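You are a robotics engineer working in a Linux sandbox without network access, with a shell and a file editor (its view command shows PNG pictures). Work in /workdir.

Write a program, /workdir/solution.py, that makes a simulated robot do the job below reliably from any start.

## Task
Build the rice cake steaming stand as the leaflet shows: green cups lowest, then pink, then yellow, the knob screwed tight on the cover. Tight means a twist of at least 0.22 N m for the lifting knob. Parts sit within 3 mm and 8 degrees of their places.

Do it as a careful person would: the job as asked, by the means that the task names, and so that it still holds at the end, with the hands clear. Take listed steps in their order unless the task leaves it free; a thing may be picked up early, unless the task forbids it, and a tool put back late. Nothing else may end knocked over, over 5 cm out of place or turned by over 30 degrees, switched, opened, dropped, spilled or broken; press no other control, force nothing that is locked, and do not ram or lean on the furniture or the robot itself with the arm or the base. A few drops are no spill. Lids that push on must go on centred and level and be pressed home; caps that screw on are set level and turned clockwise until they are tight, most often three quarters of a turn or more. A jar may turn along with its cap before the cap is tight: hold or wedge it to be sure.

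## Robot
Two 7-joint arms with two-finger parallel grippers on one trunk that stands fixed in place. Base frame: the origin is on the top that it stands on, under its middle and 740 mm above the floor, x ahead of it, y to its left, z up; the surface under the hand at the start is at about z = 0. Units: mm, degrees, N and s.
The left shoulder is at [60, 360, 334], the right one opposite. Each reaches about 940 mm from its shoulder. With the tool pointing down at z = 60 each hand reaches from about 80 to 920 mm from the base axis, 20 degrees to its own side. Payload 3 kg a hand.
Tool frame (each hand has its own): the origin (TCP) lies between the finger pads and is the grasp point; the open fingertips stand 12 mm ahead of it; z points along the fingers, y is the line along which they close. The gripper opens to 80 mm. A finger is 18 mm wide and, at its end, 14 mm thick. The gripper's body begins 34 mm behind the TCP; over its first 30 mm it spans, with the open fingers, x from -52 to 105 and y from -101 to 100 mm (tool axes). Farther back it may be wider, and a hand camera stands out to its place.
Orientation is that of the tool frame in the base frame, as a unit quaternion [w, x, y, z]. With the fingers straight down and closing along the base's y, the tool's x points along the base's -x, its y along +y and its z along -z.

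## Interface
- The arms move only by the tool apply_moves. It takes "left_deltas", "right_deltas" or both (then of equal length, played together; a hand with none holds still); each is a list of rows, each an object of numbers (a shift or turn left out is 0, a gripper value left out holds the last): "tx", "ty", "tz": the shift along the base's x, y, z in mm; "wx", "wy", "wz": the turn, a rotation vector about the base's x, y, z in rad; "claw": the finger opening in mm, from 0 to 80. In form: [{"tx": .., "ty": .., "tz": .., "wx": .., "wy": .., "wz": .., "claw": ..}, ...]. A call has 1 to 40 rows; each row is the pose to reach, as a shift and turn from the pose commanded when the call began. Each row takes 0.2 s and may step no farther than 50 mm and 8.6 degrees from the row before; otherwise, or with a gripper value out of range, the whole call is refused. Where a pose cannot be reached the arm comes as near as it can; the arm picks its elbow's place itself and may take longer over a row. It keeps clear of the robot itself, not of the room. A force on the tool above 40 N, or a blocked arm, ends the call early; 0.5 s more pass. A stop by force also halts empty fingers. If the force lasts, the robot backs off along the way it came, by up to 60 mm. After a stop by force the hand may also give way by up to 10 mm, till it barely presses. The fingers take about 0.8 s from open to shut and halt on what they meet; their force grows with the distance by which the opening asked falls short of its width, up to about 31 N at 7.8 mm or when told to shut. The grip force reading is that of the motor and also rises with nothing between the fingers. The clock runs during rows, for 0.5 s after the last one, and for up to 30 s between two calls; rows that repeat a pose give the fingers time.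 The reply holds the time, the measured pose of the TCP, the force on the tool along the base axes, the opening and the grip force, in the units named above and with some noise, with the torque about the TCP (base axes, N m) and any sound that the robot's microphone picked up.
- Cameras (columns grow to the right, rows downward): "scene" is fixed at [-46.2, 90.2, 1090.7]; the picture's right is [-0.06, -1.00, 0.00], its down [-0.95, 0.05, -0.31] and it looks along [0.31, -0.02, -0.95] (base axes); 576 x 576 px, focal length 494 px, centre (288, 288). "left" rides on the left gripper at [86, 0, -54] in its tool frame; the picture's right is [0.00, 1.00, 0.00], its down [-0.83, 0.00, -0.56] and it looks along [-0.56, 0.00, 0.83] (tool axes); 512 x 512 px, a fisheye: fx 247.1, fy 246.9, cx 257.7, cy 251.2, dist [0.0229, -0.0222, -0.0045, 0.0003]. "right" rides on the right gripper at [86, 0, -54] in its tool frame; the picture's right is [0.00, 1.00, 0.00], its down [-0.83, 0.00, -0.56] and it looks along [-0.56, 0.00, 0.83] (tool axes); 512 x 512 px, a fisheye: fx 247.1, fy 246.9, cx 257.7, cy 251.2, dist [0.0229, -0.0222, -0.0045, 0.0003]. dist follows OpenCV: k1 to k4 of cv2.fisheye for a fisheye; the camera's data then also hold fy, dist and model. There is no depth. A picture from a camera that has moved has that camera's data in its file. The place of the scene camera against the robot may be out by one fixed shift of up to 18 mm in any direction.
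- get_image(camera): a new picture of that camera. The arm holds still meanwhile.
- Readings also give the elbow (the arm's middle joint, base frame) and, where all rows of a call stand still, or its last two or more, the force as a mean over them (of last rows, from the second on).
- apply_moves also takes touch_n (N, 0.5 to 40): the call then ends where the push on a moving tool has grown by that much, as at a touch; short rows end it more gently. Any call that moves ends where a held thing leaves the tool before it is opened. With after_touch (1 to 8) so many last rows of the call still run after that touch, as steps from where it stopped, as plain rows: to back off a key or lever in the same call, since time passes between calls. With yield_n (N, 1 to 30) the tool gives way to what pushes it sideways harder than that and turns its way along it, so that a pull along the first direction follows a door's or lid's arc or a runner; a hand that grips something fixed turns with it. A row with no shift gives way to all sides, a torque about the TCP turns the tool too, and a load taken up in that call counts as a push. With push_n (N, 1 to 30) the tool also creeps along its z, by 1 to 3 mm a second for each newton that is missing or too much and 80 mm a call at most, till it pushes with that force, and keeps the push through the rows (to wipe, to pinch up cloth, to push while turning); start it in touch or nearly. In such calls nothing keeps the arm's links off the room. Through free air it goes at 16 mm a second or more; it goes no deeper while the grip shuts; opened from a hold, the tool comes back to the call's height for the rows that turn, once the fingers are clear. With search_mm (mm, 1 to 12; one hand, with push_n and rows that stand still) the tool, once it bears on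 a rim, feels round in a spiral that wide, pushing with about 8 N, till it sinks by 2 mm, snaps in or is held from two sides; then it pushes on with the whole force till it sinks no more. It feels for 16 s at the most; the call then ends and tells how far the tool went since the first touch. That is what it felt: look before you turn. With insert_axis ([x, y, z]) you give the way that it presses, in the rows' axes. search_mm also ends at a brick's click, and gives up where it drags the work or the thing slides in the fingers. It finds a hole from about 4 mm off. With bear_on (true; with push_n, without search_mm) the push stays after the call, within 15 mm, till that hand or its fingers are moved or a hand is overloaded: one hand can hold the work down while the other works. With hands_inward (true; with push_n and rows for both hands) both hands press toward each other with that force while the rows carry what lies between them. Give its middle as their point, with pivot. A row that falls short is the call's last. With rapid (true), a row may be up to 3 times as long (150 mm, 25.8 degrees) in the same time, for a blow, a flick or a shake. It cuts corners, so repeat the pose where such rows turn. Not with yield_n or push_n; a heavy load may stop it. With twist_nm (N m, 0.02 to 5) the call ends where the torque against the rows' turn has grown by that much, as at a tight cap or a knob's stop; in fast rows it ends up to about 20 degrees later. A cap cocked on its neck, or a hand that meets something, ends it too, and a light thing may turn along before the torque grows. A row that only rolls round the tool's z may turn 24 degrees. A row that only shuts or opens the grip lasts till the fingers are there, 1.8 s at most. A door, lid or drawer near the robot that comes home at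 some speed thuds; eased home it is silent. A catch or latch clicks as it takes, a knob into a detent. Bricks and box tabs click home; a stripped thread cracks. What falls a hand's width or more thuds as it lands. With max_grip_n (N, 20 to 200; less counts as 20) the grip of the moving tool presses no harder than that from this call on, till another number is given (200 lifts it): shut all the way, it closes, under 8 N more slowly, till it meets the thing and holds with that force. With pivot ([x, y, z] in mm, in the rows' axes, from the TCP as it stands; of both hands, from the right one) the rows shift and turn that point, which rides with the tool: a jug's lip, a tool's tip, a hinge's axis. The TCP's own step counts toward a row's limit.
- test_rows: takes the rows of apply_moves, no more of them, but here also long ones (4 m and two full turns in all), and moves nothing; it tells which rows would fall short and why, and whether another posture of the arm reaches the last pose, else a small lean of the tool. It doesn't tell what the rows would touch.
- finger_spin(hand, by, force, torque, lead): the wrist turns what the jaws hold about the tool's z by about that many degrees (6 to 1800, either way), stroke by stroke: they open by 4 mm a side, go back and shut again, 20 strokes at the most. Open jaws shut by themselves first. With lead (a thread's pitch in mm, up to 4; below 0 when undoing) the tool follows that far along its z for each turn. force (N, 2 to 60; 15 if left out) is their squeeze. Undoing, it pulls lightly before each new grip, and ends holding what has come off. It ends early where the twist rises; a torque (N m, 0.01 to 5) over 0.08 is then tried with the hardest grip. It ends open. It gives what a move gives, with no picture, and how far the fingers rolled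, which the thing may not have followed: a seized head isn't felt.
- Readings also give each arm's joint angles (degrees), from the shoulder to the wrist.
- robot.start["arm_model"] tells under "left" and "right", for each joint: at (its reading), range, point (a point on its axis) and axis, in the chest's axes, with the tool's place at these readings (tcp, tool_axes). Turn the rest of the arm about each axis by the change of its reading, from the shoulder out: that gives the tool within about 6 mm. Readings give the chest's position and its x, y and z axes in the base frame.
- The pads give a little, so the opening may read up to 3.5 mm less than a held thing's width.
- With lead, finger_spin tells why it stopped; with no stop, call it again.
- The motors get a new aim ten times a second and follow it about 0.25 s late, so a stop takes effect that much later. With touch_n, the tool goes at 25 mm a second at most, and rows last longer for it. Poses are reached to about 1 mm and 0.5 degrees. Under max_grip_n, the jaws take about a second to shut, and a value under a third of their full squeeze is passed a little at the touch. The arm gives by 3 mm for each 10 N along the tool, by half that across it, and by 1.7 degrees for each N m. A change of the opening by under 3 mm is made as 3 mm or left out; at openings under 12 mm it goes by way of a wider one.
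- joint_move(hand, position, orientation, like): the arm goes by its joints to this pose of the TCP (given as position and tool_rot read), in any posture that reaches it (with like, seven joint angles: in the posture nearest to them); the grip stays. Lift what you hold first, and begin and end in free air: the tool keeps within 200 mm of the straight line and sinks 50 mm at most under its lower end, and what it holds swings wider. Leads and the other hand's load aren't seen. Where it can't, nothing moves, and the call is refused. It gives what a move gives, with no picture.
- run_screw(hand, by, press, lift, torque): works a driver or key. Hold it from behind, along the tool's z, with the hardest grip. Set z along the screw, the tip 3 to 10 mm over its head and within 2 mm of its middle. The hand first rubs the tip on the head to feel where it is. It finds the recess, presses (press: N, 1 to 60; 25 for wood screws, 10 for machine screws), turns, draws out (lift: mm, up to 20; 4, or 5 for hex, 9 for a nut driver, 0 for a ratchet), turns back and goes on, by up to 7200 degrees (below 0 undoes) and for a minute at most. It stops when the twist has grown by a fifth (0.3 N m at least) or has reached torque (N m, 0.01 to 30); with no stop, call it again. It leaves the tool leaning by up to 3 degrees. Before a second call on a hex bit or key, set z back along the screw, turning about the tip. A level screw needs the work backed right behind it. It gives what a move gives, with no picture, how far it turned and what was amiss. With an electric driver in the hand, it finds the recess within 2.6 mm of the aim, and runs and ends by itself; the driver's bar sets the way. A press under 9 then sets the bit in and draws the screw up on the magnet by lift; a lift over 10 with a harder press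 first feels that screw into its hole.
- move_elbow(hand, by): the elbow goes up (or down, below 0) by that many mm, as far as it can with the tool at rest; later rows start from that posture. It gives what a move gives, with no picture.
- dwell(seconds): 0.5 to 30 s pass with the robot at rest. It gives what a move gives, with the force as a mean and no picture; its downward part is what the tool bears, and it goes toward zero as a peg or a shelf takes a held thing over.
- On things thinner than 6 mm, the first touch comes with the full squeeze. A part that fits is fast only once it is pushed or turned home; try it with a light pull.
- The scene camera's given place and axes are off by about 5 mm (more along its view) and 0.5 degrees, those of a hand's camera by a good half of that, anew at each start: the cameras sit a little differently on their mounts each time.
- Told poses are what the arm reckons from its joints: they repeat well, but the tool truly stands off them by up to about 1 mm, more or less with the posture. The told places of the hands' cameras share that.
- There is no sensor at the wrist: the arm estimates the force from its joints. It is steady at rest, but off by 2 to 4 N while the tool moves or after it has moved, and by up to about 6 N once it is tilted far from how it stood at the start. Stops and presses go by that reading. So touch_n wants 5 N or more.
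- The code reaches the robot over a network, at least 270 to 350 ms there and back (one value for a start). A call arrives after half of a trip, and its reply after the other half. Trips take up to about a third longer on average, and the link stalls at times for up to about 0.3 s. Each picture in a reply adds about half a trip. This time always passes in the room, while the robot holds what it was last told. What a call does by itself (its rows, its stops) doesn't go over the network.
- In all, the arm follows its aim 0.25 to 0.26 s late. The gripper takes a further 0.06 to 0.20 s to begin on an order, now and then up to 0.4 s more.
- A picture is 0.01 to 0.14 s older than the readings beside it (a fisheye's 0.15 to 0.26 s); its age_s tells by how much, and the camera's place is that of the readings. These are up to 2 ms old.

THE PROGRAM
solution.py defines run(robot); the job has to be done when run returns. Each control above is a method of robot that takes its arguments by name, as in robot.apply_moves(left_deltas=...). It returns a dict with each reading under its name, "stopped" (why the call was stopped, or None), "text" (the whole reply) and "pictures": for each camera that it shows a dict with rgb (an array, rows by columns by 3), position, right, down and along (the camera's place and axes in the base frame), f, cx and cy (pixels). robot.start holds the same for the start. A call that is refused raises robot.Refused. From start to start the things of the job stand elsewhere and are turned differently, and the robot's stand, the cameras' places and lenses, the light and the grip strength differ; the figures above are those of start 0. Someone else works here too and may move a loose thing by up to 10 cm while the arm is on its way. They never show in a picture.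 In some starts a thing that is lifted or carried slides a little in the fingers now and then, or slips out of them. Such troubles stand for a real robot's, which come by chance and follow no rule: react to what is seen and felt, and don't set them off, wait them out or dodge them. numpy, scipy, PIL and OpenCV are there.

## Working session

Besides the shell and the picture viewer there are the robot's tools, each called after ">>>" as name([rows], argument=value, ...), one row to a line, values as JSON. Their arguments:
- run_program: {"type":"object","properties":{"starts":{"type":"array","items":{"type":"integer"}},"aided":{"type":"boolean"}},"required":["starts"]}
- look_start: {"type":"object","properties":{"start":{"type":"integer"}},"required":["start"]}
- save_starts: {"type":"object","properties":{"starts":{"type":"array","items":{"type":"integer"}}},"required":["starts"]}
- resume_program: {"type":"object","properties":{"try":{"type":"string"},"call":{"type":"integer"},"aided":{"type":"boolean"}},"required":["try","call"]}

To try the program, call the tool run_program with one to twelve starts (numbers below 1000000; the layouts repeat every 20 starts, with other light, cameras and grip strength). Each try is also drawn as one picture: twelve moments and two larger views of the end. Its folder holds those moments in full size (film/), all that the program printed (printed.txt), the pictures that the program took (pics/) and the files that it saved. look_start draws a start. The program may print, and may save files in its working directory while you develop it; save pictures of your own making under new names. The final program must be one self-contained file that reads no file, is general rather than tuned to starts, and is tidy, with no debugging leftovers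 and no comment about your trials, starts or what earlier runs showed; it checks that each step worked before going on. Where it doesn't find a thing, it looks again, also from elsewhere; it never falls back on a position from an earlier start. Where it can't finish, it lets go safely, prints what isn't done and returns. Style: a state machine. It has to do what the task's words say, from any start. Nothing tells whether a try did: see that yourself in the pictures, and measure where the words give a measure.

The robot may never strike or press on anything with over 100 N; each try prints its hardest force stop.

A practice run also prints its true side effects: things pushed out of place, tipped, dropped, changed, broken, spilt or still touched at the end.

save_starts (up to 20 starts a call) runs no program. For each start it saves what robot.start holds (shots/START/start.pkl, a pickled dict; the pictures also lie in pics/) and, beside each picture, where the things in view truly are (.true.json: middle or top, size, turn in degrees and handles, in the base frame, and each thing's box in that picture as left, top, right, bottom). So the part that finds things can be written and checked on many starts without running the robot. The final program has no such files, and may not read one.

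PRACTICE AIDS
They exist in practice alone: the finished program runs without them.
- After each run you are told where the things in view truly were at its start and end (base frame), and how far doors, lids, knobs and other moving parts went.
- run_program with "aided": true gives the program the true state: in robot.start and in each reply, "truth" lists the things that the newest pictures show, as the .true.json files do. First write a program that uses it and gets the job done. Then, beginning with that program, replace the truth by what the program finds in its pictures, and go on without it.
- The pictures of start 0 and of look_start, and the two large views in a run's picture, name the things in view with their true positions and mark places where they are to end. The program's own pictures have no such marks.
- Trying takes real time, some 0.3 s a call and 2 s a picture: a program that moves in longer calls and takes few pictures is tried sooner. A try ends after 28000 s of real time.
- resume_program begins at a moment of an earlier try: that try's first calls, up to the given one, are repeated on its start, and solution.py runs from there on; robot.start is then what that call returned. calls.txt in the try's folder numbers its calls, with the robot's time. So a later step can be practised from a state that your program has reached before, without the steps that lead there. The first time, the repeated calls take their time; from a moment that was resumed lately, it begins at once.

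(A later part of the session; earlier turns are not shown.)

```bash
cd /workdir/dev; cat src/60_job.py
```

```text
# ---------------------------------------------------------------- the job

PATIENCE = 9                    # setbacks that are put up with for one part
EASY = 80                       # a part that costs more to take is compared with others
DETOUR = 130                    # the cost of putting a part down on the way
STROKE, LAST_BIT = 226, 14      # of one turn of the wrist: till the twist grows, and on against it
PRESS = 10                      # on the knob, so that the stand does not turn along
PULL = 7                        # by which the arm is told to rise; the stand's weight holds it back
TWIST, TIGHT = 0.3, 0.22        # N m that end a stroke, and that the knob has to bear
TWIST_DOUBT = 0.05              # of a single reading
ASTRAY = 2.2                    # from its place, beyond which a seated cup is set right
PLAY, SLACK = 9, 2.4            # turns of a tier: on the rod, and about a cup that is held still
SHORTFALL = 1.2                 # by which a held cup seems nearer to the camera than it is
LOOSELY = (16, 10, 6, 3.5, 2.5, 1.5, 1.5)       # reaches, in pixels, to follow a part that has moved
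CALIBRATION = (                 # looks at the base: from which side, lean, distance and aim from its foot
    (-85, 5, 280, (0, 90, 60)), (-40, -30, 270, (0, -70, 60)), (0, 10, 340, (110, 0, 60)),
    (40, -15, 260, (0, 70, 60)), (85, 5, 280, (0, -90, 60)))


@dataclass(eq=False)
class Plan:
    """How a part is taken, and whether it then goes straight onto the stand."""
    part: Part
    hand: Hand
    reach: Reach
    cost: float
    direct: bool


class Job:
    """The state machine: each state is a method that gives the next one."""

    def __init__(self, robot):
        readings = dict(robot.start)
        self.hands = {name: Hand(robot, name, readings) for name in SIDE}
        self.room = Room((374, 50), robot.start['pictures']['scene']['position'], doubt=200)
        self.stack, self.loose = [], []         # the parts on the stand, and the others
        self.hand = self.hands['left']          # the hand at work
        self.part = self.plan = None            # the part in question, and how it is taken
        self.reach = None                       # the way to its place
        self.calibrated = False
        self.twists = []                        # that the knob bore, stroke by stroke
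        self.setbacks = self.record = 0         # since the stand had more parts than ever, and how many
        self.dice = np.random.default_rng(0)

    def run(self, state):
        while state:
            try:
                state = state()
            except Setback as setback:
                print(f'Setback: {setback}.')
                self.setbacks += 1
                state = self.recover
            if len(self.stack) > self.record:
                self.setbacks, self.room.leeway, self.record = 0, 0, len(self.stack)
            if self.setbacks > PATIENCE:
                return self.give_up()

    # ------------------------------------------------------------ moving about

    @property
    def parts(self):
        return self.stack + self.loose

    @property
    def due(self):
        return next(iter(LEAFLET[len(self.stack):]), None)

    @property
    def top(self):
        """The index of the stand's top plate."""
        return max(index for index, part in enumerate(self.stack) if part.kind in FLAT)

    @property
    def skew(self):
        """How far the top plate is turned on the rod."""
        return wrap(self.stack[self.top].pose.yaw - self.stack[0].pose.yaw, 90)

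    def astray(self, cup):
        """The shift from its place of a cup on the top tier."""
        places = level(*self.stack[self.top].pose.p, self.stack[0].pose.yaw).place(SEATS)
        return min((cup.pose.p - places) * [1, 1, 0], key=norm)

    def other(self, hand):
        return self.hands['left' if hand.name == 'right' else 'right']

    def nearest_hands(self, point):
        return sorted(self.hands.values(), key=lambda hand: norm(point - SHOULDER[hand.name]))

    def obstacles(self, hand, parts, gap, load=None, now=False):
        """What is in a hand's way, with the other arm where it waits, or where it is now."""
        other = self.other(hand)
        joints = other.joints if now or other.home is None else other.home
        return Obstacles(self.room, parts, other.name, joints, gap, load)

    def travel(self, hand, joints):
        self.hand = hand
        obstacles = self.obstacles(hand, self.parts, hand.gap, hand.load, now=True)
        hand.travel(find_route(hand, obstacles, joints, self.dice))

    def park(self, hand):
        if hand.home is None:
            hand.home = waiting_posture(hand, self.obstacles(hand, [], 80))
        if norm(hand.tool.p - forward(hand.name, hand.home)[0]) > 20:
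            self.travel(hand, hand.home)

    def begin(self, hand, reach):
        """Takes a hand to the first pose of a reach, with the other arm out of the way."""
        self.park(self.other(hand))
        self.travel(hand, reach.joints)

    def view_of(self, hands, point, distance, heading, lean):
        """Takes a picture of a point, about from the given distance and side."""
        def cost(other_heading, other_lean):
            return abs(other_heading - heading) + 2 * abs(other_lean - lean)

        found = []
        for farther, hand in itertools.product((1, 1.3, 1.7), hands):
            options = viewpoints(point, distance * farther, heading + np.arange(-180, 180, 15),
                                 lean + np.array([0, -12, 12, 24]), cost)
            reach = best_reach(hand, self.obstacles(hand, self.parts, hand.gap), options, 15, 30)
            if reach:
                found.append((reach.cost + 150 * farther, hand, reach))
                if reach.cost < 170:
                    break
        if not found:
            raise Setback('no place was found to look from')
        _, hand, reach = min(found, key=lambda option: option[0])
        self.begin(hand, reach)
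        return hand.look()

    def pinch(self, part, tool):
        """Lowers the open fingers round a part and shuts them on it."""
        hand = self.hand
        if hand.slide(tool, 8, touch_n=9) and hand.tool.p[2] > tool.p[2] + 3:
            raise Setback(f'the fingers met something above the {part.name}')
        hand.arrived(tool)
        hand.grip(0, max_grip_n=20 if part.kind == 'cup' else 200)
        if abs(hand.gap - HOLD_WIDTH[part.kind]) > 3:
            raise Setback(f'the fingers missed the {part.name}')

    def placing_obstacles(self, hand, load, taken=None):
        """A load is made to fit what it goes on, which therefore is no obstacle."""
        parts = [part for part in self.loose if part is not taken]
        parts += [part for part in self.stack if load.kind == 'cup' and part.kind != 'tier']
        return self.obstacles(hand, parts, OPENING[load.kind], load)

    def placing_cost(self, hand, part, hold):
        load = replace(part, pose=hold.inverse())
        reach = best_reach(hand, self.placing_obstacles(hand, load, part), placings(load, self.stack))
        return reach.cost if reach else np.inf

    def taking(self, hand, part, holds):
        others = [other for other in self.parts if other is not part]
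        return best_reach(hand, self.obstacles(hand, others, OPENING[part.kind]), holds)

    def direct_plans(self, hand, part, leans):
        reach = self.taking(hand, part, working_holds(part, leans))
        cost = reach.cost + self.placing_cost(hand, part, reach.aim) if reach else np.inf
        return [Plan(part, hand, reach, cost, True)] if cost < np.inf else []

    def setting_down(self, hand, load, taken=None):
        others = [other for other in self.parts if other is not taken]
        obstacles = self.obstacles(hand, others, OPENING[load.kind], load)
        return best_reach(hand, obstacles, free_places(load, self.room, others))

    def detours(self, part, afterwards):
        for hand in self.hands.values():
            reach = self.taking(hand, part, shifting_holds(part))
            onward = reach and self.setting_down(hand, replace(part, pose=reach.aim.inverse()), part)
            if onward:
                yield Plan(part, hand, reach, reach.cost + onward.cost + DETOUR * (1 + 2 * part.shifts) + afterwards, False)

    # ------------------------------------------------------------ keeping track

    def sight_load(self, hand, view):
        """Measures how the load sits in the fingers. One picture tells little about depth, so a
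        small part that shows where it should is taken not to have slid."""
        part, expected = hand.carried, hand.carried
        fit([part], [view], (), (5, 1, 5, 1, 8, 8), LOOSELY, held=True)
        if part.kind == 'cover':
            part.pose = part.pose @ level(0, 0, 0, bore_yaw(part, view))
        if mark(part, [view], ()) < 0.3:
            raise Setback(f'the {part.name} is not seen in the fingers')
        shift, sight = part.middle - expected.middle, unit(expected.middle - view.pose.p)
        if part.kind not in PLATES and norm(np.cross(shift, sight)) < 1.2:
            part.pose += -np.clip(shift @ sight, -3, 3) * sight
        hand.load.pose = view.tool.inverse() @ part.pose

    def sight_stand(self, views, others, shift=0):
        """Follows the stand by its top plate and what is on it; tells whether it was found.
        A tier may have turned on the rod."""
        top, before, trials = self.top, [part.pose for part in self.stack], []
        turns = self.stack[top].kind == 'tier'
        for angle in (0, -6, 6) if turns else (0,):
            for part, pose in zip(self.stack[top:], before[top:]):
                part.pose = swivel(pose, before[top].p, angle) + shift
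            fit(self.stack[top:], views, others, (6, 6, 1, 0.3, 0.3, 6 if turns else 0.01), LOOSELY[1:])
            trials.append((mark(self.stack[top], views, others) - 0.02 * (angle != 0), [x.pose for x in self.stack]))
        sureness, poses = max(trials, key=lambda trial: trial[0])
        moved, found = (poses[top].p - before[top].p) * [1, 1, 0], sureness > 0.25
        for index, part in enumerate(self.stack):
            part.pose = poses[index] if found and index >= top else before[index] + moved * found
        return found

    def seek_stand(self, views):
        """Looks for the stand where it was and, if it has been moved, round about."""
        lead = self.stack[self.top]
        views = best_views(views, lead.middle, 2)
        if not self.sight_stand(views, self.stack):
            shifts = sorted(np.mgrid[-120:121:12, -120:121:12, 0:1].reshape(3, -1).T,
                            key=lambda shift: -resemblance(replace(lead, pose=lead.pose + shift), views))
            if not any(self.sight_stand(views, self.stack, shift) for shift in shifts[:12]):
                raise Setback('the stand is not in sight')

    def sight_rod(self, view):
        """Measures the rod's tip from above. That tells its turn only roughly."""
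        base = self.stack[0]
        pose, contrast = find_tip(replace(base, pose=level(*base.pose.p[:2], BOARD_TOP, base.pose.yaw)), view)
        if contrast > 0.15:
            base.pose = pose if abs(wrap(pose.yaw - base.pose.yaw, 90)) > 5 else level(*pose.p, base.pose.yaw)

    def find_placed(self, views, places):
        """Counts the next part as done if the views show it in one of the places. The colour
        of a cup is no help there, as the bright plate washes it out."""
        kind, colour = self.due
        for place in places:
            part = Part(kind, place, colour, True)
            fit([part], views, self.stack, (2, 2, 5, 4, 4, 5), LOOSELY[2:])
            off = place.local(part.pose.p)
            if ((sharpness if kind == 'cup' else mark)(part, views, self.stack) > 0.45 and part.pose.tilt < 7
                    and norm(off[:2]) < 3.5 and abs(off[2]) < (5 if kind in PLATES else 8.5)):
                part.pose = level(*part.pose.p[:2], place.p[2], part.pose.yaw)
                self.stack.append(part)
                return True
        return False

    def recount(self):
        """Looks down on the stand and tells anew what lies on its top plate. Gives the view."""
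        hands, spot = (self.hand, self.other(self.hand)), self.stack[self.top].pose.p + 20 * UP
        view = self.view_of(hands, spot, max(200, 260 - spot[2]), bearing(spot - SHOULDER[self.hand.name]), -25)
        if self.due and self.due[0] != 'cup':
            self.find_placed([view], next_places(self.stack, self.due[0]))
        if self.stack[self.top].kind == 'tier':
            self.sight_stand([view], self.parts)
            del self.stack[self.top + 1:]
            while self.due[0] == 'cup' and self.find_placed([view], next_places(self.stack, 'cup')):
                pass
        return view

    # ------------------------------------------------------------ states: getting to know the scene

    def clear(self):
        """Takes the hands up and back from wherever they start."""
        hands = sorted(self.hands.values(), key=lambda hand: -SIDE[hand.name] * hand.tool.p[1])
        for hand in hands:
            x, y, z = hand.tool.p
            hand.slide(Pose(np.array([min(x, 460), y + 40 * SIDE[hand.name], max(z, 340)]), hand.tool.R))
        for hand in hands[::-1] if self.setbacks % 2 else hands:
            self.park(hand)
        return self.orient

    def orient(self):
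        """Finds the board, which tells where the furniture is, and the stand's base on it."""
        views = []
        for hand in self.hands.values():
            y = SIDE[hand.name] * 110 + self.dice.uniform(-30, 30) * min(self.setbacks, 3)
            views.append(self.view_of([hand], np.array([526, y, BOARD_TOP]), 420, 0, -10))
            hand.camera.balance(views[-1])
        board = find_board(views)
        if board is None:
            raise Setback('the board is not in sight')
        room = Room(board, self.room.camera)
        self.stack = [base for view in views for base in discover([view], room, [], LEAFLET[:1])][:1]
        if not self.stack:
            raise Setback('the base is not in sight')
        self.room = room
        for hand in self.hands.values():
            hand.home = None
        return self.calibrate

    def calibrate(self):
        """Learns how each camera sits on its mount from a round of looks at the base."""
        base, yaws = self.stack[0], []
        for hand in (self.hand, self.other(self.hand)):
            facing = bearing(base.pose.p - SHOULDER[hand.name]) * 0.5
            views = [self.view_of([hand], base.pose.p + about_z(facing + side) @ aim, distance, facing + side, lean)
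                     for side, lean, distance, aim in CALIBRATION]
            base.pose = level(*base.pose.p[:2], BOARD_TOP, base.pose.yaw)
            fit([base], views, (), (10, 10, 0.5, 0.1, 0.1, 0.1), LOOSELY, camera=hand.camera)
            fit([base], views, (), (3, 3, 0.5, 0.1, 0.1, 20), (2.5, 2.5, 1.5, 1.5), camera=hand.camera)
< truncated lines 292-329 >
...(leans))) + min(leans.values()), hand, leans)
                for hand in self.hands.values() for leans in LEANS[kind]]
        ways.sort(key=lambda way: way[0])
        afterwards, plans = min(5000, ways[0][0]), []
        for part, (placing, hand, leans) in itertools.product(parts, ways):
            if not part.checked:
                self.part = part
                return self.inspect
            if kind in PLATES or placing < min([np.inf] + [plan.cost for plan in plans]):
                plans += self.direct_plans(hand, part, leans)
            if plans and plans[-1].cost < afterwards + EASY:
                break
        if min([np.inf] + [plan.cost for plan in plans]) > afterwards + DETOUR:
            plans += [plan for part in parts for plan in self.detours(part, afterwards)]
        for part in sorted(self.loose, key=partial(apart, parts[0])):
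            if not plans and part not in parts and apart(part, parts[0]) < 110:
                if not part.checked:
                    self.part = part
                    return self.inspect
                plans += self.detours(part, afterwards)
        if not plans:
            self.room.leeway = min(self.room.leeway + 4, 16)
            raise Setback(f'no {parts[0].name} can be reached')
        self.plan = min(plans, key=lambda plan: plan.cost)
        self.part, self.hand = self.plan.part, self.plan.hand
        return self.approach

    def inspect(self):
        """Looks closely from two sides to tell which way a part lies; at the knob from lower
        down, where its head does not hide its foot."""
        part, hands = self.part, self.nearest_hands(self.part.middle)
        others = [other for other in self.parts if other is not part]
        facing = bearing(part.middle - SHOULDER[hands[0].name])
        lean = 16 if part.kind == 'knob' else -8
        views = [self.view_of(hands, part.middle, 170, facing + side, lean) for side in (-55, 55)]
        floors = floors_at(part.middle, self.room, others, 20)
        found, sureness = examine(part, views, others, floors)
        if sureness < 0.3:
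            raise Setback(f'the {part.name} is not where it was')
        part.pose, part.checked = levelled(found, floors).pose, True
        return self.choose

    def approach(self):
        """Goes above the part and makes sure that it and its neighbours are still there."""
        hand, part, reach = self.hand, self.part, self.plan.reach
        self.park(self.other(hand))
        hand.grip(OPENING[part.kind])
        self.travel(hand, reach.joints)
        view = hand.look()
        others = [other for other in self.parts if other is not part]
        tipping = 0.1 if part.pose.tilt < 0.5 else 2
        fit([part], [view], others, (6, 6, 1.5 * tipping, tipping, tipping, 5), LOOSELY)
        if mark(part, [view], others) < (0.25 if part.kind == 'knob' else 0.42):
            raise Setback(f'the {part.name} is not where it was')
        for other in self.loose:
            if other is not part and norm(other.middle - part.middle) < 200 and missing(other, view, self.parts):
                raise Setback(f'the {other.name} is not where it was')
        tool = part.pose @ reach.aim
        if norm(tool.p - reach.path[-1].p) > 6:
            return self.choose
        reach.path[-1] = tool
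        return self.grasp

    def grasp(self):
        hand, part = self.hand, self.part
        above, tool = self.plan.reach.path
        self.pinch(part, tool)
        pose = hand.tool.inverse() @ part.pose
        pose = Pose(pose.p, swing(pose.axis, unit(pose.axis * [1, 0, 1])) @ pose.R)
        hand.load = replace(part, pose=Pose(pose.p * [1, 0, 1], pose.R))
        self.loose.remove(part)
        hand.go(above)
        return self.carry

    def carry(self):
        """Brings the load to the stand and measures both in one picture."""
        hand, load = self.hand, self.hand.load
        obstacles = self.placing_obstacles(hand, load)
        planned = self.plan.direct and best_reach(hand, obstacles, placings(load, self.stack))
        if not planned:
            return self.put_aside
        self.begin(hand, planned)
        view = hand.look()
        self.sight_load(hand, view)
        if not self.sight_stand([view], [*self.parts, hand.carried]):
            self.plan.direct = False
            raise Setback('the stand is not where it was')
        if load.kind != 'cup':
            self.sight_rod(view)
        self.reach = min(placings(load, self.stack), default=None, key=lambda reach: (
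            norm(reach.path[0].p - hand.tool.p) + norm(turn_of(reach.path[0].R @ hand.tool.R.T))))
        if (not self.reach or norm(self.reach.path[0].p - hand.tool.p) > 12
                or norm(turn_of(self.reach.path[0].R @ hand.tool.R.T)) > 15
                or clearance(self.placing_obstacles(hand, load), self.reach.path) < 1.5):
            self.setbacks += 0.25
            return self.carry
        return {'cup': self.seat, 'knob': self.screw}.get(load.kind, self.thread)

    def seat(self):
        """Lowers a cup into its seat. It is not pressed there: that would jolt the others out."""
        hand, work = self.hand, self.reach.path[-1]
        work += SHORTFALL * unit(work.R[:, 0] * [1, 1, 0])
        hand.go(work + 12 * UP)
        if hand.slide(work, 3, touch_n=6) and hand.tool.p[2] > work.p[2] + 5:
            self.plan.direct = False
            raise Setback('the cup did not go into its seat')
        return self.release

    def thread(self):
        """Lowers a plate over the rod, as far as the gripper's palm lets it."""
        hand = self.hand
        astray = np.r_[self.dice.normal(0, 0.4 * min(int(self.setbacks), 2), 2), 0]
        above, work = (pose + astray for pose in self.reach.path[-2:])
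        hand.go(above)
        hand.go(above + -12 * UP)
        for target, step, force in ((above + -22 * UP, 4, 7), (above + -36 * UP, 2.5, 8), (work, 5, 12)):
            if hand.slide(target, step, touch_n=force) and hand.tool.p[2] > work.p[2] + 3:
                raise Setback(f'the {hand.load.name} did not go over the rod')
        return self.release

    def screw(self):
        """Sets the knob on the stud and gives it a first turn; a light pull tells whether the thread
        has caught. The fingers centre the knob, so what it seems to be off by is the camera's error."""
        hand, hold = self.hand, self.hand.load.pose
        stud = self.stack[0].pose.place(HEIGHT['base'] * UP) - hold.p[1] * hand.tool.R[:, 1]
        hand.load.pose = Pose(hold.p * [1, 0, 1], hold.R)
        hand.go(self.reach.path[-2])
        hand.roll(-STROKE / 2 - hand.wound, 8, -UP)
        on_stud = level(*stud, hand.carried.pose.yaw) @ hand.load.pose.inverse()
        hand.go(on_stud + 10 * UP)
        hand.go(on_stud + 3 * UP)
        if not hand.slide(on_stud + -5 * UP, 0.8, touch_n=6):
            raise Setback('the knob did not meet the stud')
        hand.roll(STROKE + LAST_BIT, 6, -UP, pivot=(hand.carried.pose.p - hand.tool.p).tolist(), push_n=6)
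        turned = hand.tool
        hand.slide(turned + PULL * UP, 1)
        if hand.tool.p[2] > turned.p[2] + 2 and hand.reading('wrist_force')[2] > -8:
            self.plan.direct = self.setbacks < 1
            raise Setback('the knob did not catch the thread')
        self.reach.path = [turned + 25 * UP, turned]
        return self.release

    def release(self):
        hand = self.hand
        hand.grip(OPENING[hand.load.kind])
        hand.load = None
        hand.go(self.reach.path[-2])
        if not self.find_placed([hand.look()], [self.reach.aim]):
            raise Setback('the part does not sit in its place')
        print(f'The {self.stack[-1].name} is in place.')
        return self.audit if self.stack[-1].kind == 'cup' and self.due[0] != 'cup' else self.choose

    def audit(self):
        """Makes sure that all four cups of a tier still sit in their seats before they are covered."""
        self.recount()
        if self.due[0] == 'cup':
            raise Setback('a cup has left its seat')
        return self.choose

    def square(self):
        """Lifts a cup of a full tier a little and takes it to its place, by way of a spot just
        beyond: its foot draws the tier along till that is square to the rod."""
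        (tier, *cups), beyond = self.stack[self.top:], np.clip(-self.skew, -SLACK, SLACK)
        tier.shifts += 1
        takings = [(self.taking(hand, cup, working_holds(cup, LEANS['cup'][0], (5,))), hand, cup)
                   for hand in self.hands.values() for cup in cups]
        reach, hand, cup = min(takings, key=lambda taking: (
            taking[0].cost - 100 * norm(self.astray(taking[2])) if taking[0] else np.inf))
        if not reach:
            raise Setback('no cup on the tier can be reached')
        self.begin(hand, reach)
        hand.grip(OPENING['cup'])
        if not self.sight_stand([hand.look()], self.parts):
            raise Setback('the stand is not where it was')
        tool = cup.pose @ reach.aim
        self.pinch(cup, tool)
        hand.go(hand.tool + 3 * UP, 1)
        tool += 3 * UP - self.astray(cup)
        hand.slide(swivel(tool, tier.pose.p, beyond), 1, touch_n=6)
        hand.slide(tool, 1, touch_n=6)
        hand.grip(OPENING['cup'])
        hand.go(tool + 45 * UP)
        return self.audit

    def put_aside(self):
        """Puts the load down on the board, as nearly upright as can be, to take it anew."""
        hand, load = self.hand, self.hand.load
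        reach = self.setting_down(hand, load)
        if not reach:
            raise Setback(f'there is no place to put the {load.name} down')
        self.begin(hand, reach)
        with suppress(Setback):
            self.sight_load(hand, hand.look())
        hand.slide(hand.tool + (self.room.floor(reach.aim.p) - hand.carried.underside()) * UP, 5, touch_n=6)
        hand.grip(OPENING[load.kind])
        self.loose.append(replace(hand.carried, checked=False, shifts=load.shifts + 1))
        hand.load = None
        hand.go(reach.path[0])
        self.setbacks += 0.5
        return self.survey if self.setbacks > 1 else self.choose

    # ------------------------------------------------------------ states: the end

    def straddle(self):
        """Measures the stand from above and brings open fingers over the knob."""
        cover, knob = self.stack[-2:]
        knob.pose = level(*cover.pose.p[:2], knob.pose.p[2])
        load = replace(knob, pose=working_hold('knob', 0, 0).inverse())
        reaches = [(best_reach(hand, self.placing_obstacles(hand, load), placings(load, self.stack[:-1])), hand)
                   for hand in self.hands.values()]
        reach, hand = min(reaches, key=lambda pair: pair[0].cost - 40 * (pair[1] is self.hand) if pair[0] else np.inf)
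        if not reach:
            raise Setback('the knob can not be reached')
        self.begin(hand, reach)
        hand.grip(OPENING['knob'])
        if not self.sight_stand([hand.look()], self.parts):
            raise Setback('the stand is not where it was')
        hand.go(Pose(knob.pose.p + 50 * UP, reach.path[-1].R))
        self.twists = []
        return self.tighten

    def tighten(self):
        """One stroke: takes the knob anew and turns it. The twist that it bears in the end is
        what the wrist is relieved of when the fingers open."""
        hand, knob = self.hand, self.stack[-1]
        hand.roll(-STROKE / 2 - hand.wound, 22)
        hand.go(level(*knob.pose.p) @ working_hold('knob', bearing(-hand.tool.R[:, 0]), 0), 10)
        hand.grip(0, max_grip_n=200)
        if abs(hand.gap - HOLD_WIDTH['knob']) > 3:
            self.stack.pop()
            raise Setback('the fingers missed the knob')
        hand.roll(STROKE, 11, push_n=PRESS, twist_nm=TWIST)
        hand.roll(LAST_BIT, 2, push_n=PRESS)
        twist = hand.twist
        hand.grip(OPENING['knob'])
        self.twists.append(twist - hand.twist)
        if self.twists[-1] >= TIGHT + TWIST_DOUBT or sum(twist >= TIGHT for twist in self.twists[-3:]) > 1:
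            return self.review
        if len(self.twists) > 25:
            self.setbacks += PATIENCE / 2
            raise Setback('the knob does not get tight')
        return self.tighten

    def review(self):
        """Looks from the side whether the knob has come down on the cover."""
        hand, cover, knob = self.hand, self.stack[-2], replace(self.stack[-1])
        hand.go(hand.tool + 50 * UP)
        view = self.view_of([hand, self.other(hand)], knob.middle, 150, bearing(knob.middle - SHOULDER[hand.name]), 30)
        knob.pose = cover.pose + HEIGHT['cover'] * UP
        fit([knob], [view], (), (1, 1, 5, 0.5, 0.5, 0.1), LOOSELY[1:])
        if mark(knob, [view], ()) < 0.45 or knob.pose.p[2] > cover.pose.p[2] + HEIGHT['cover'] + 3:
            self.setbacks += PATIENCE / 4
            raise Setback('the knob is not down on the cover')
        print(f'The knob is tight: it bore {max(self.twists[-3:]):.2f} N m.')
        return self.finish

    def finish(self):
        for hand in (self.hand, self.other(self.hand)):
            with suppress(Setback):
                self.park(hand)

    # ------------------------------------------------------------ states: setbacks

    def recover(self):
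        """Gets the hand clear after a setback, and picks the job up from what is known."""
        hand = self.hand
        if hand.load and abs(hand.gap - HOLD_WIDTH[hand.load.kind]) > 3:
            hand.load = None
        if not hand.load and hand.gap < 50:
            hand.grip(hand.gap + 14)
        self.rise(hand)
        if hand.load:
            self.plan.direct &= self.setbacks < 3
            return self.carry
        if not self.stack:
            return self.clear
        return self.survey if self.calibrated else self.calibrate

    def rise(self, hand):
        lowest = self.obstacles(hand, [], hand.gap, hand.load).lowest(hand.tool)
        goal = HEADROOM + 6
        if self.stack and norm((hand.tool.p - self.stack[0].pose.p)[:2]) < 30:
            goal = BOARD_TOP + HEIGHT['base'] + 16
        elif self.stack and norm((hand.tool.p - self.stack[0].pose.p)[:2]) < 70:
            goal = max(goal, self.stack[-1].pose.p[2] + 55)
        if lowest < goal:
            hand.slide(hand.tool + (goal - lowest) * UP, 15)

    def give_up(self):
        """Sets down what is held, on a free place or else on what is below, and stands clear."""
        hand = self.hand
        with suppress(Setback):
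            if self.recover() == self.carry:
                self.put_aside()
        with suppress(Setback):
            if hand.load:
                hand.slide(hand.tool + -hand.carried.underside() * UP, 5, touch_n=6)
                hand.grip(OPENING[hand.load.kind])
                hand.load = None
                self.rise(hand)
        print('Not done:', ', '.join([*map(name_of, LEAFLET[len(self.stack):]), 'tightening the knob']))
        self.finish()


def run(robot):
    job = Job(robot)
    job.run(job.clear)
```

View /workdir/runs/042_start47/film.png

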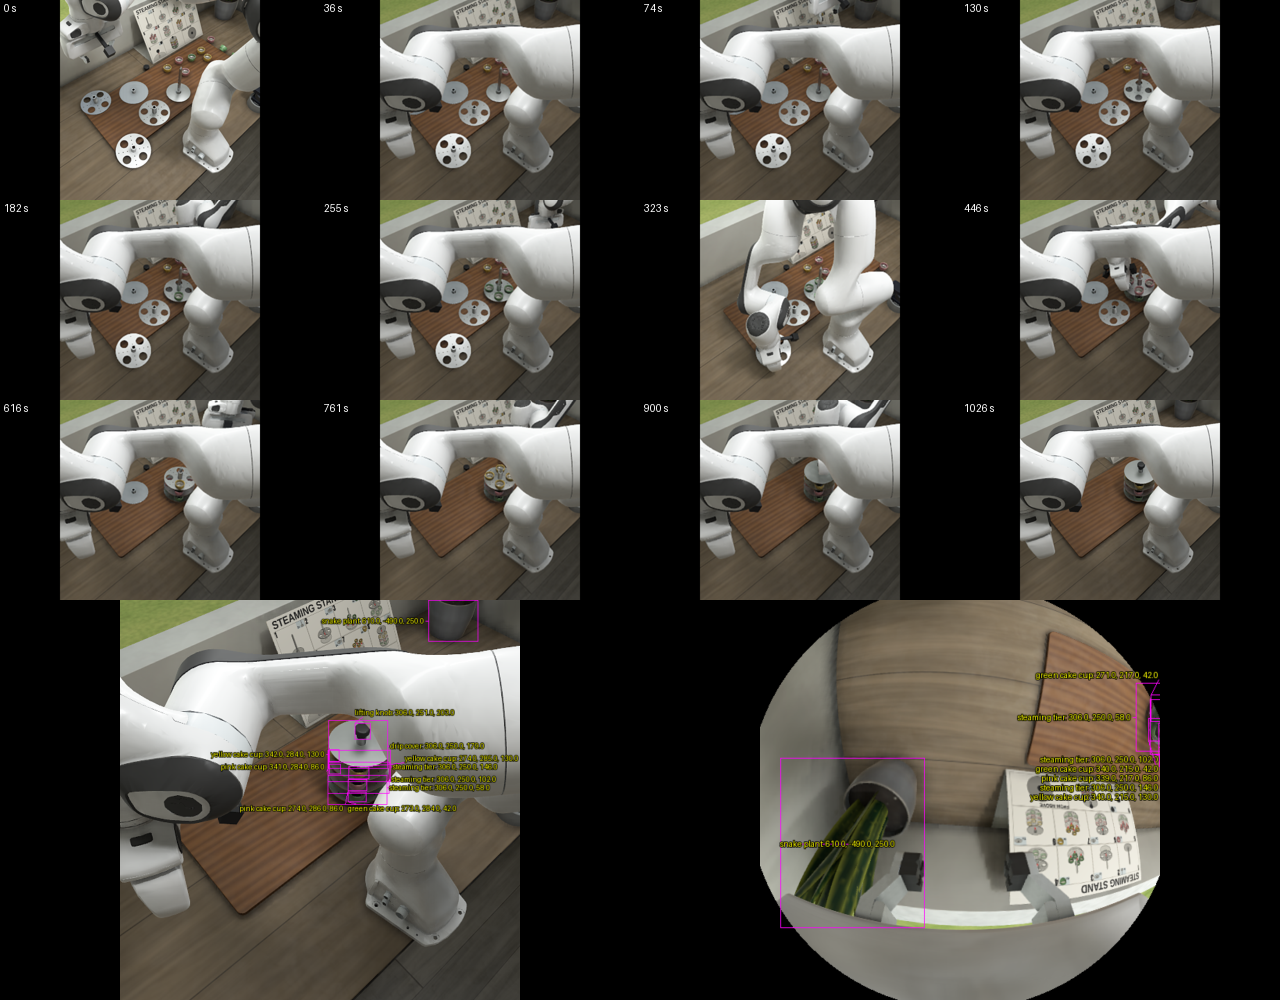

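```bash
cd /workdir/dev; sed -n 290,332p src/60_job.py; grep -n -B12 -A3 'fell short' ../runs/042_start51/log.txt | cut -c1-250 | head -60
```

```text
            fit([base], views, (), (10, 10, 0.5, 0.1, 0.1, 0.1), LOOSELY, camera=hand.camera)
            fit([base], views, (), (3, 3, 0.5, 0.1, 0.1, 20), (2.5, 2.5, 1.5, 1.5), camera=hand.camera)
            if mark(base, views, ()) < 0.6:
                self.stack, hand.camera.mount = [], Camera().mount
                raise Setback('the base is not where it was')
            yaws.append(base.pose.yaw)
        base.pose = level(*base.pose.p, yaws[0] + wrap(yaws[1] - yaws[0], 90) / 2)
        self.calibrated = True
        return self.survey

    def survey(self):
        """Looks over the whole bench; from other places each time that this has to be repeated."""
        views, stray = [], min(self.setbacks, 4) / 4
        for offset in SIDE[self.hand.name] * np.array([430, 150, -150, -430]):
            point = np.r_[self.room.board + [152, offset] + stray * self.dice.uniform(-90, 50, 2), BOARD_TOP]
            hands = [self.hands['left' if offset > 0 else 'right']]
            views.append(self.view_of(hands, point, 420, stray * self.dice.uniform(-50, 50), -10))
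        self.seek_stand(views)
        if self.setbacks:
            views.append(self.recount())
        self.loose = discover(views, self.room, self.stack, LEAFLET[len(self.stack):])
        return self.choose

    # ------------------------------------------------------------ states: one part

    def choose(self):
        """Settles which part is taken next, with which hand and in which hold. Where none of the
        sort that is due is easy to take, one of them or a neighbour is put somewhere better first."""
        if not self.due:
            return self.straddle
        plate, *cups = self.stack[self.top:]
        if (len(cups) == len(SEATS) and plate.shifts < 5 and abs(self.skew) < PLAY
                and any(norm(self.astray(cup)) > ASTRAY for cup in cups)):
            return self.square
        parts = [part for part in self.loose if part.sort == self.due]
        if not parts:
            raise Setback(f'no {name_of(self.due)} is in sight')
        parts.sort(key=lambda part: (not part.checked or part.pose.tilt > 15, norm(part.pose.p - self.stack[0].pose.p)))
        kind = parts[0].kind
        ways = [(self.placing_cost(hand, parts[0], working_hold(kind, 0, min(leans))) + min(leans.values()), hand, leans)
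                for hand in self.hands.values() for leans in LEANS[kind]]
        ways.sort(key=lambda way: way[0])
        afterwards, plans = min(5000, ways[0][0]), []
650-359 654s joint r [68, -15, -8, 162, -21, 13, 28] -> [257.5, 19.7, 214.7] [67, -14, -7, 162, -19, 13, 26] g 55.4 F [0.1, -0.4, -1.3] T -0.03
651-360 657s joint r [0, -34, -35, 141, -20, 68, 17] -> [366.1, -617.3, 358.8] [-2, -33, -34, 141, -19, 68, 16] g 55.4 F [-1.5, 0.2, 1.5] T -0.38
652-361 659s apply l {'claw': 56.0} -> [197.4, 736.0, 358.8] [-10, -45, -50, 140, -34, 76, 29] g 55.4 F [0.4, 0.0, -0.9] T 0.07
653-362 663s joint l [-1, -8, -2, 126, -33, 63, -16] -> [565.1, 467.4, 364.0] [-1, -8, -2, 126, -33, 63, -15] g 55.4 F [-1.0, 0.3, -1.3] T 0.02
654-363 666s joint l [8, 28, 46, 113, -32, 50, -60] -> [460.0, -102.8, 189.6] [9, 28, 44, 113, -31, 50, -60] g 55.4 F [-0.4, -0.7, -0.7] T 0.03
655-364 joint_move REFUSED it found no way there; nothing moved {'hand': '', 'position': [198.9, -366.4, 101.5], 'like': [30.2, 70.2, 60.3, 86.6, -44.9, 43.5, -47.0], 'orientation': [0.1, 0.9, 0.3, -0.2]}
656-364 673s apply l {'tx': -261.13, 'ty': -263.65, 'tz': -88.1, 'wx': -0.34, 'wy': 0.4, 'wz': -0.16} -> [200.6, -366.3, 102.2] [37, 61, 49, 88, -27, 38, -56] g 55.4 F [0.2, 0.0, -0.3] T 0.02
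657-365 look left
658-    mark[approach] 0.84 yellow cup [198.1, -365.7, 0.0] t0.0 y0.0
659-    yellow cup [198.1, -365.7, 0.0] t0.0 y0.0
660---- grasp @365 step 15
661-366 676s apply l {'tx': -2.52, 'ty': 0.56, 'tz': -74.7} -> [199.4, -366.4, 90.1] [38, 62, 48, 88, -27, 37, -56] g 55.4 F [0.0, -0.7, -0.2] T 0.04 left hand out of reach, approached as far as the arm can: row 3 (row 3: the arm would meet the robot
662:!!! setback the left hand fell short
663---- recover @366 step 15
664---- survey @366 step 15
665-367 679s joint l [20, 18, 21, 109, -15, 60, -29] -> [534.3, -6.5, 239.1] [20, 18, 21, 109, -15, 60, -30] g 55.4 F [-0.8, -0.6, -1.3] T 0.07
--
683---- approach @380 step 15
684-381 707s joint r [0, -34, -35, 141, -20, 68, 17] -> [365.7, -617.2, 359.0] [-1, -34, -35, 142, -20, 68, 17] g 55.4 F [0.2, 0.2, 0.0] T 0.03
685-382 708s apply l {'claw': 56.0} -> [196.8, 736.2, 359.1] [-13, -43, -48, 140, -32, 74, 28] g 55.4 F [-1.2, -0.3, -1.3] T 0.01
686-383 712s joint l [18, -28, -4, 136, -15, 67, -36] -> [479.0, 300.4, 417.3] [17, -28, -4, 136, -15, 67, -36] g 55.4 F [-0.5, 0.5, -0.5] T 0.11
687-384 714s joint l [25, 18, 25, 113, -23, 52, -46] -> [479.8, -78.9, 224.5] [25, 18, 25, 113, -23, 52, -46] g 55.4 F [-1.0, -0.3, -1.2] T 0.14
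688-385 joint_move REFUSED it found no way there; nothing moved {'hand': '', 'position': [198.5, -366.2, 104.5], 'like': [32.0, 65.4, 54.8, 89.1, -31.7, 37.1, -55.0], 'orientation': [0.1, 0.9, 0.3, -0.2]}
689-385 721s apply l {'tx': -281.26, 'ty': -287.3, 'tz': -120.0, 'wx': -0.51, 'wy': 0.47, 'wz': -0.54} -> [199.6, -366.1, 104.6] [38, 58, 45, 90, -15, 34, -64] g 55.4 F [-0.2, 0.7, -1.0] T -0.16
690-386 look left
691-    mark[approach] 0.81 yellow cup [198.1, -365.6, 0.0] t0.0 y-0.0
692-    yellow cup [198.1, -365.6, 0.0] t0.0 y-0.0
693---- grasp @386 step 15
694-387 724s apply l {'tx': -1.48, 'ty': 0.48, 'tz': -74.1} -> [198.7, -365.9, 81.8] [39, 60, 44, 90, -16, 32, -64] g 55.4 F [-0.9, -0.1, -0.4] T 0.12 left hand out of reach, approached as far as the arm can: row 4 (row 4: the arm would meet the robo
695:!!! setback the left hand fell short
696---- recover @387 step 15
697-388 725s apply l {'tz': 7.12} -> [198.4, -366.2, 88.4] [42, 58, 41, 90, -9, 32, -68] g 55.4 F [-0.7, 0.1, -1.2] T -0.02
698---- survey @388 step 15
```

```bash
cd /workdir/dev; sed -n 696,760p ../runs/042_start51/log.txt | grep -v ' look ' | cut -c1-230; grep -o 'left hand out of reach.*' ../runs/042_start51/log.txt; grep -n 'out of reach' ../runs/042_start51/calls.txt | cut -c1-600 | head
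```

```text
--- recover @387 step 15
388 725s apply l {'tz': 7.12} -> [198.4, -366.2, 88.4] [42, 58, 41, 90, -9, 32, -68] g 55.4 F [-0.7, 0.1, -1.2] T -0.02
--- survey @388 step 15
389 728s joint l [25, 19, 13, 114, -6, 52, -27] -> [531.1, 3.5, 198.4] [24, 19, 15, 114, -7, 52, -26] g 55.4 F [-0.8, 0.6, -2.1] T 0.06
390 731s joint l [8, -21, -15, 138, -3, 71, 14] -> [456.3, 412.2, 329.8] [7, -20, -14, 138, -3, 72, 14] g 55.4 F [-1.0, 0.5, -0.4] T -0.02
392 734s joint l [9, -21, 11, 139, 10, 70, 28] -> [428.3, 197.1, 329.6] [9, -21, 11, 139, 10, 70, 28] g 55.4 F [-1.3, -0.8, 0.1] T -0.01
394 737s joint l [-10, -45, -50, 140, -34, 75, 29] -> [196.7, 736.8, 358.6] [-13, -43, -48, 140, -32, 74, 28] g 55.4 F [-0.6, -0.7, 0.5] T 0.08
395 740s joint r [35, -22, -34, 135, -9, 68, 32] -> [491.1, -369.1, 347.9] [35, -23, -34, 135, -10, 68, 33] g 55.4 F [1.9, -1.0, 0.1] T -0.03
396 742s joint r [71, -11, -34, 129, 1, 68, 48] -> [429.8, -74.1, 328.9] [69, -11, -32, 129, 1, 68, 48] g 55.4 F [0.2, -2.3, 1.0] T -0.13
398 745s joint r [32, -32, -31, 144, -12, 73, 28] -> [421.0, -366.0, 329.8] [30, -31, -29, 144, -11, 73, 27] g 55.4 F [-0.1, -0.5, -0.4] T 0.09
400 749s joint r [40, 13, 20, 112, -4, 81, 3] -> [317.5, 71.1, 255.7] [41, 12, 19, 112, -4, 81, 3] g 55.4 F [-1.1, 0.3, 1.7] T 0.16
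    cpu 2.9
    | base [305.8, 49.3, 14.0] t0.0 y-1.0 | tier [306.9, 48.8, 36.7] t0.1 y-0.6 | green cup [273.5, 83.0, 27.7] t0.1 y0.3 | green cup [340.9, 81.9, 27.7] t0.1 y0.3 | green cup [273.8, 15.6, 27.7] t0.1 y0.3 | green cup [340.8, 15.4
--- choose @401 step 15
    cpu 2.7
--- approach @401 step 15
402 756s apply r {'claw': 56.0} -> [318.5, 71.3, 255.7] [41, 12, 19, 112, -4, 81, 3] g 55.4 F [-0.3, -0.2, 0.4] T -0.08
403 761s joint r [82, 0, -16, 100, -1, 101, -27] -> [262.1, 79.3, 440.4] [73, 0, -8, 100, -1, 101, -27] g 55.4 F [-1.5, 0.1, 0.7] T 0.02
404 763s joint r [73, 32, -65, 148, 45, 90, -22] -> [287.1, -272.2, 102.5] [71, 29, -63, 148, 43, 88, -20] g 55.4 F [-0.8, -0.3, 1.8] T -0.01
405 joint_move REFUSED it found no way there; nothing moved {'hand': '', 'position': [217.7, -391.1, 151.3], 'like': [80.8, 66.2, -93.5, 161.8, 50.9, 109.9, -35.0], 'orientation': [-0.4, 0.3, 0.8, 0.2]}
405 771s apply r {'tx': -69.43, 'ty': -118.93, 'tz': 48.79, 'wx': -0.22, 'wy': -0.03, 'wz': -0.43} -> [218.0, -390.5, 152.0] [22, -22, -54, 168, -2, 73, 23] g 55.4 F [-1.8, -0.8, -1.1] T -0.29
406 774s joint r [85, 67, -83, 165, 61, 107, -36] -> [198.8, -366.2, 104.0] [85, 63, -84, 165, 60, 104, -34] g 55.4 F [-1.4, 0.3, 1.6] T -0.22
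    mark[approach] 0.69 yellow cup [199.0, -366.9, -0.0] t0.0 y-0.2
    cpu 3.1
    yellow cup [199.0, -366.9, -0.0] t0.0 y-0.2
--- grasp @407 step 15
408 779s apply r {'tx': 0.2, 'ty': -0.73, 'tz': -74.0} -> [198.9, -366.6, 30.0] [74, 65, -65, 160, 72, 97, -37] g 55.4 F [-1.5, -0.9, 3.0] T 0.05
409 780s apply r {'claw': 0.0} -> [198.9, -366.5, 30.0] [74, 65, -65, 161, 72, 97, -37] g 43.2 F [-1.6, -0.8, 3.0] T 0.04
410 782s apply r {'tx': 0.06, 'ty': 0.18, 'tz': 74.0} -> [199.1, -366.2, 103.9] [85, 62, -84, 165, 59, 103, -34] g 43.2 F [-1.0, -1.4, -1.8] T -0.2
--- carry @410 step 15
    load yellow cup [-23.2, -0.0, 19.0] t130.0 y39.8 rod base [305.8, 49.3, 14.0] t0.0 y-1.0 top tier [306.1, 49.9, 124.8] t0.2 y-1.2
--- put_aside @410 step 15
411 785s joint r [71, 48, -87, 152, 37, 99, -28] -> [254.0, -415.0, 151.1] [71, 46, -87, 152, 36, 98, -26] g 43.2 F [-3.3, -1.0, -0.2] T -0.37
412 786s joint r [68, 23, -61, 143, 18, 78, -16] -> [340.6, -334.4, 115.7] [69, 24, -61, 143, 18, 78, -16] g 43.2 F [-1.3, -1.0, 1.1] T -0.15
413 789s joint r [66, -1, -35, 134, -2, 57, -4] -> [463.6, -123.6, 231.9] [67, -1, -36, 134, -2, 57, -4] g 43.2 F [-0.4, -1.7, -0.6] T -0.25
414 791s joint r [78, 25, -43, 137, -28, 58, -35] -> [444.5, -232.1, 103.9] [80, 26, -46, 137, -26, 58, -36] g 43.2 F [-1.6, 1.9, 0.7] T 0.23
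416 794s apply r {'tz': -59.42} -> [445.2, -232.2, 44.7] [75, 36, -40, 135, -23, 50, -35] g 43.2 F [-0.7, -0.5, 2.0] T 0.3
417 796s apply r {'claw': 56.0} -> [445.2, -232.1, 44.8] [75, 36, -40, 135, -23, 50, -35] g 56.1 F [-0.6, -0.6, 2.1] T 0.29
418 797s apply r {'tx': -0.2, 'ty': -0.24, 'tz': 59.21} -> [444.4, -233.0, 103.5] [80, 26, -46, 138, -27, 57, -36] g 56.1 F [0.7, -0.3, -0.2] T -0.27
--- survey @418 step 15
419 800s joint r [18, -33, -21, 147, -13, 75, -1] -> [396.2, -398.7, 329.4] [17, -33, -20, 148, -12, 75, -2] g 56.1 F [-0.4, -0.8, -0.6] T 0.18
421 802s joint r [18, -22, 12, 139, 7, 72, 10] -> [390.1, -148.6, 329.2] [18, -22, 12, 139, 7, 72, 10] g 56.1 F [-0.1, -1.9, 0.2] T 0.06
423 806s joint r [0, -34, -35, 141, -20, 68, 17] -> [367.2, -616.4, 359.0] [-2, -33, -33, 142, -19, 68, 16] g 56.1 F [-0.9, -0.1, -0.5] T 0.03
424 809s joint l [-12, -31, -10, 138, -8, 72, 27] -> [417.4, 524.0, 406.0] [-12, -31, -9, 138, -8, 72, 27] g 55.4 F [-0.3, 0.5, 0.0] T 0.03
425 811s joint l [-11, -19, 29, 135, 15, 71, 27] -> [450.0, 196.9, 329.0] [-9, -19, 27, 136, 15, 71, 28] g 55.4 F [-0.7, 0.3, -1.7] T -0.21
427 813s joint l [-10, -32, 3, 148, 3, 73, 8] -> [392.9, 395.6, 328.9] [-10, -32, 3, 148, 3, 73, 8] g 55.4 F [-0.2, -0.4, -0.9] T 0.02
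429 817s joint l [51, -2, 0, 130, 0, 77, 0] -> [320.6, 32.4, 255.7] [49, -2, 3, 130, 0, 77, 0] g 55.4 F [-2.1, -0.6, -1.0] T -0.15
    cpu 2.6
    | base [305.3, 50.0, 14.0] t0.0 y-1.0 | tier [306.4, 49.5, 36.7] t0.1 y-0.6 | green cup [273.0, 83.8, 27.7] t0.1 y0.3 | green cup [340.3, 82.6, 27.7] t0.1 y0.3 | green cup [273.3, 16.4, 27.7] t0.1 y0.3 | green cup [340.3, 16.1
--- choose @430 step 15
--- approach @430 step 15
431 821s apply l {'claw': 56.0} -> [320.9, 32.7, 256.0] [49, -2, 3, 130, 0, 77, 0] g 55.4 F [-2.1, -0.5, -1.1] T -0.16
432 824s joint l [55, 38, 2, 107, 0, 13, -4] -> [444.5, -231.1, 101.1] [54, 38, 3, 107, -1, 13, -3] g 55.4 F [0.6, -0.4, -0.1] T -0.15
left hand out of reach, approached as far as the arm can: row 3 (row 3: the arm would meet the robot's body; short by 10.0 mm and 0.0 degrees)
left hand out of reach, approached as far as the arm can: row 4 (row 4: the arm would meet the robot's body; short by 6.0 mm and 0.0 degrees)
```

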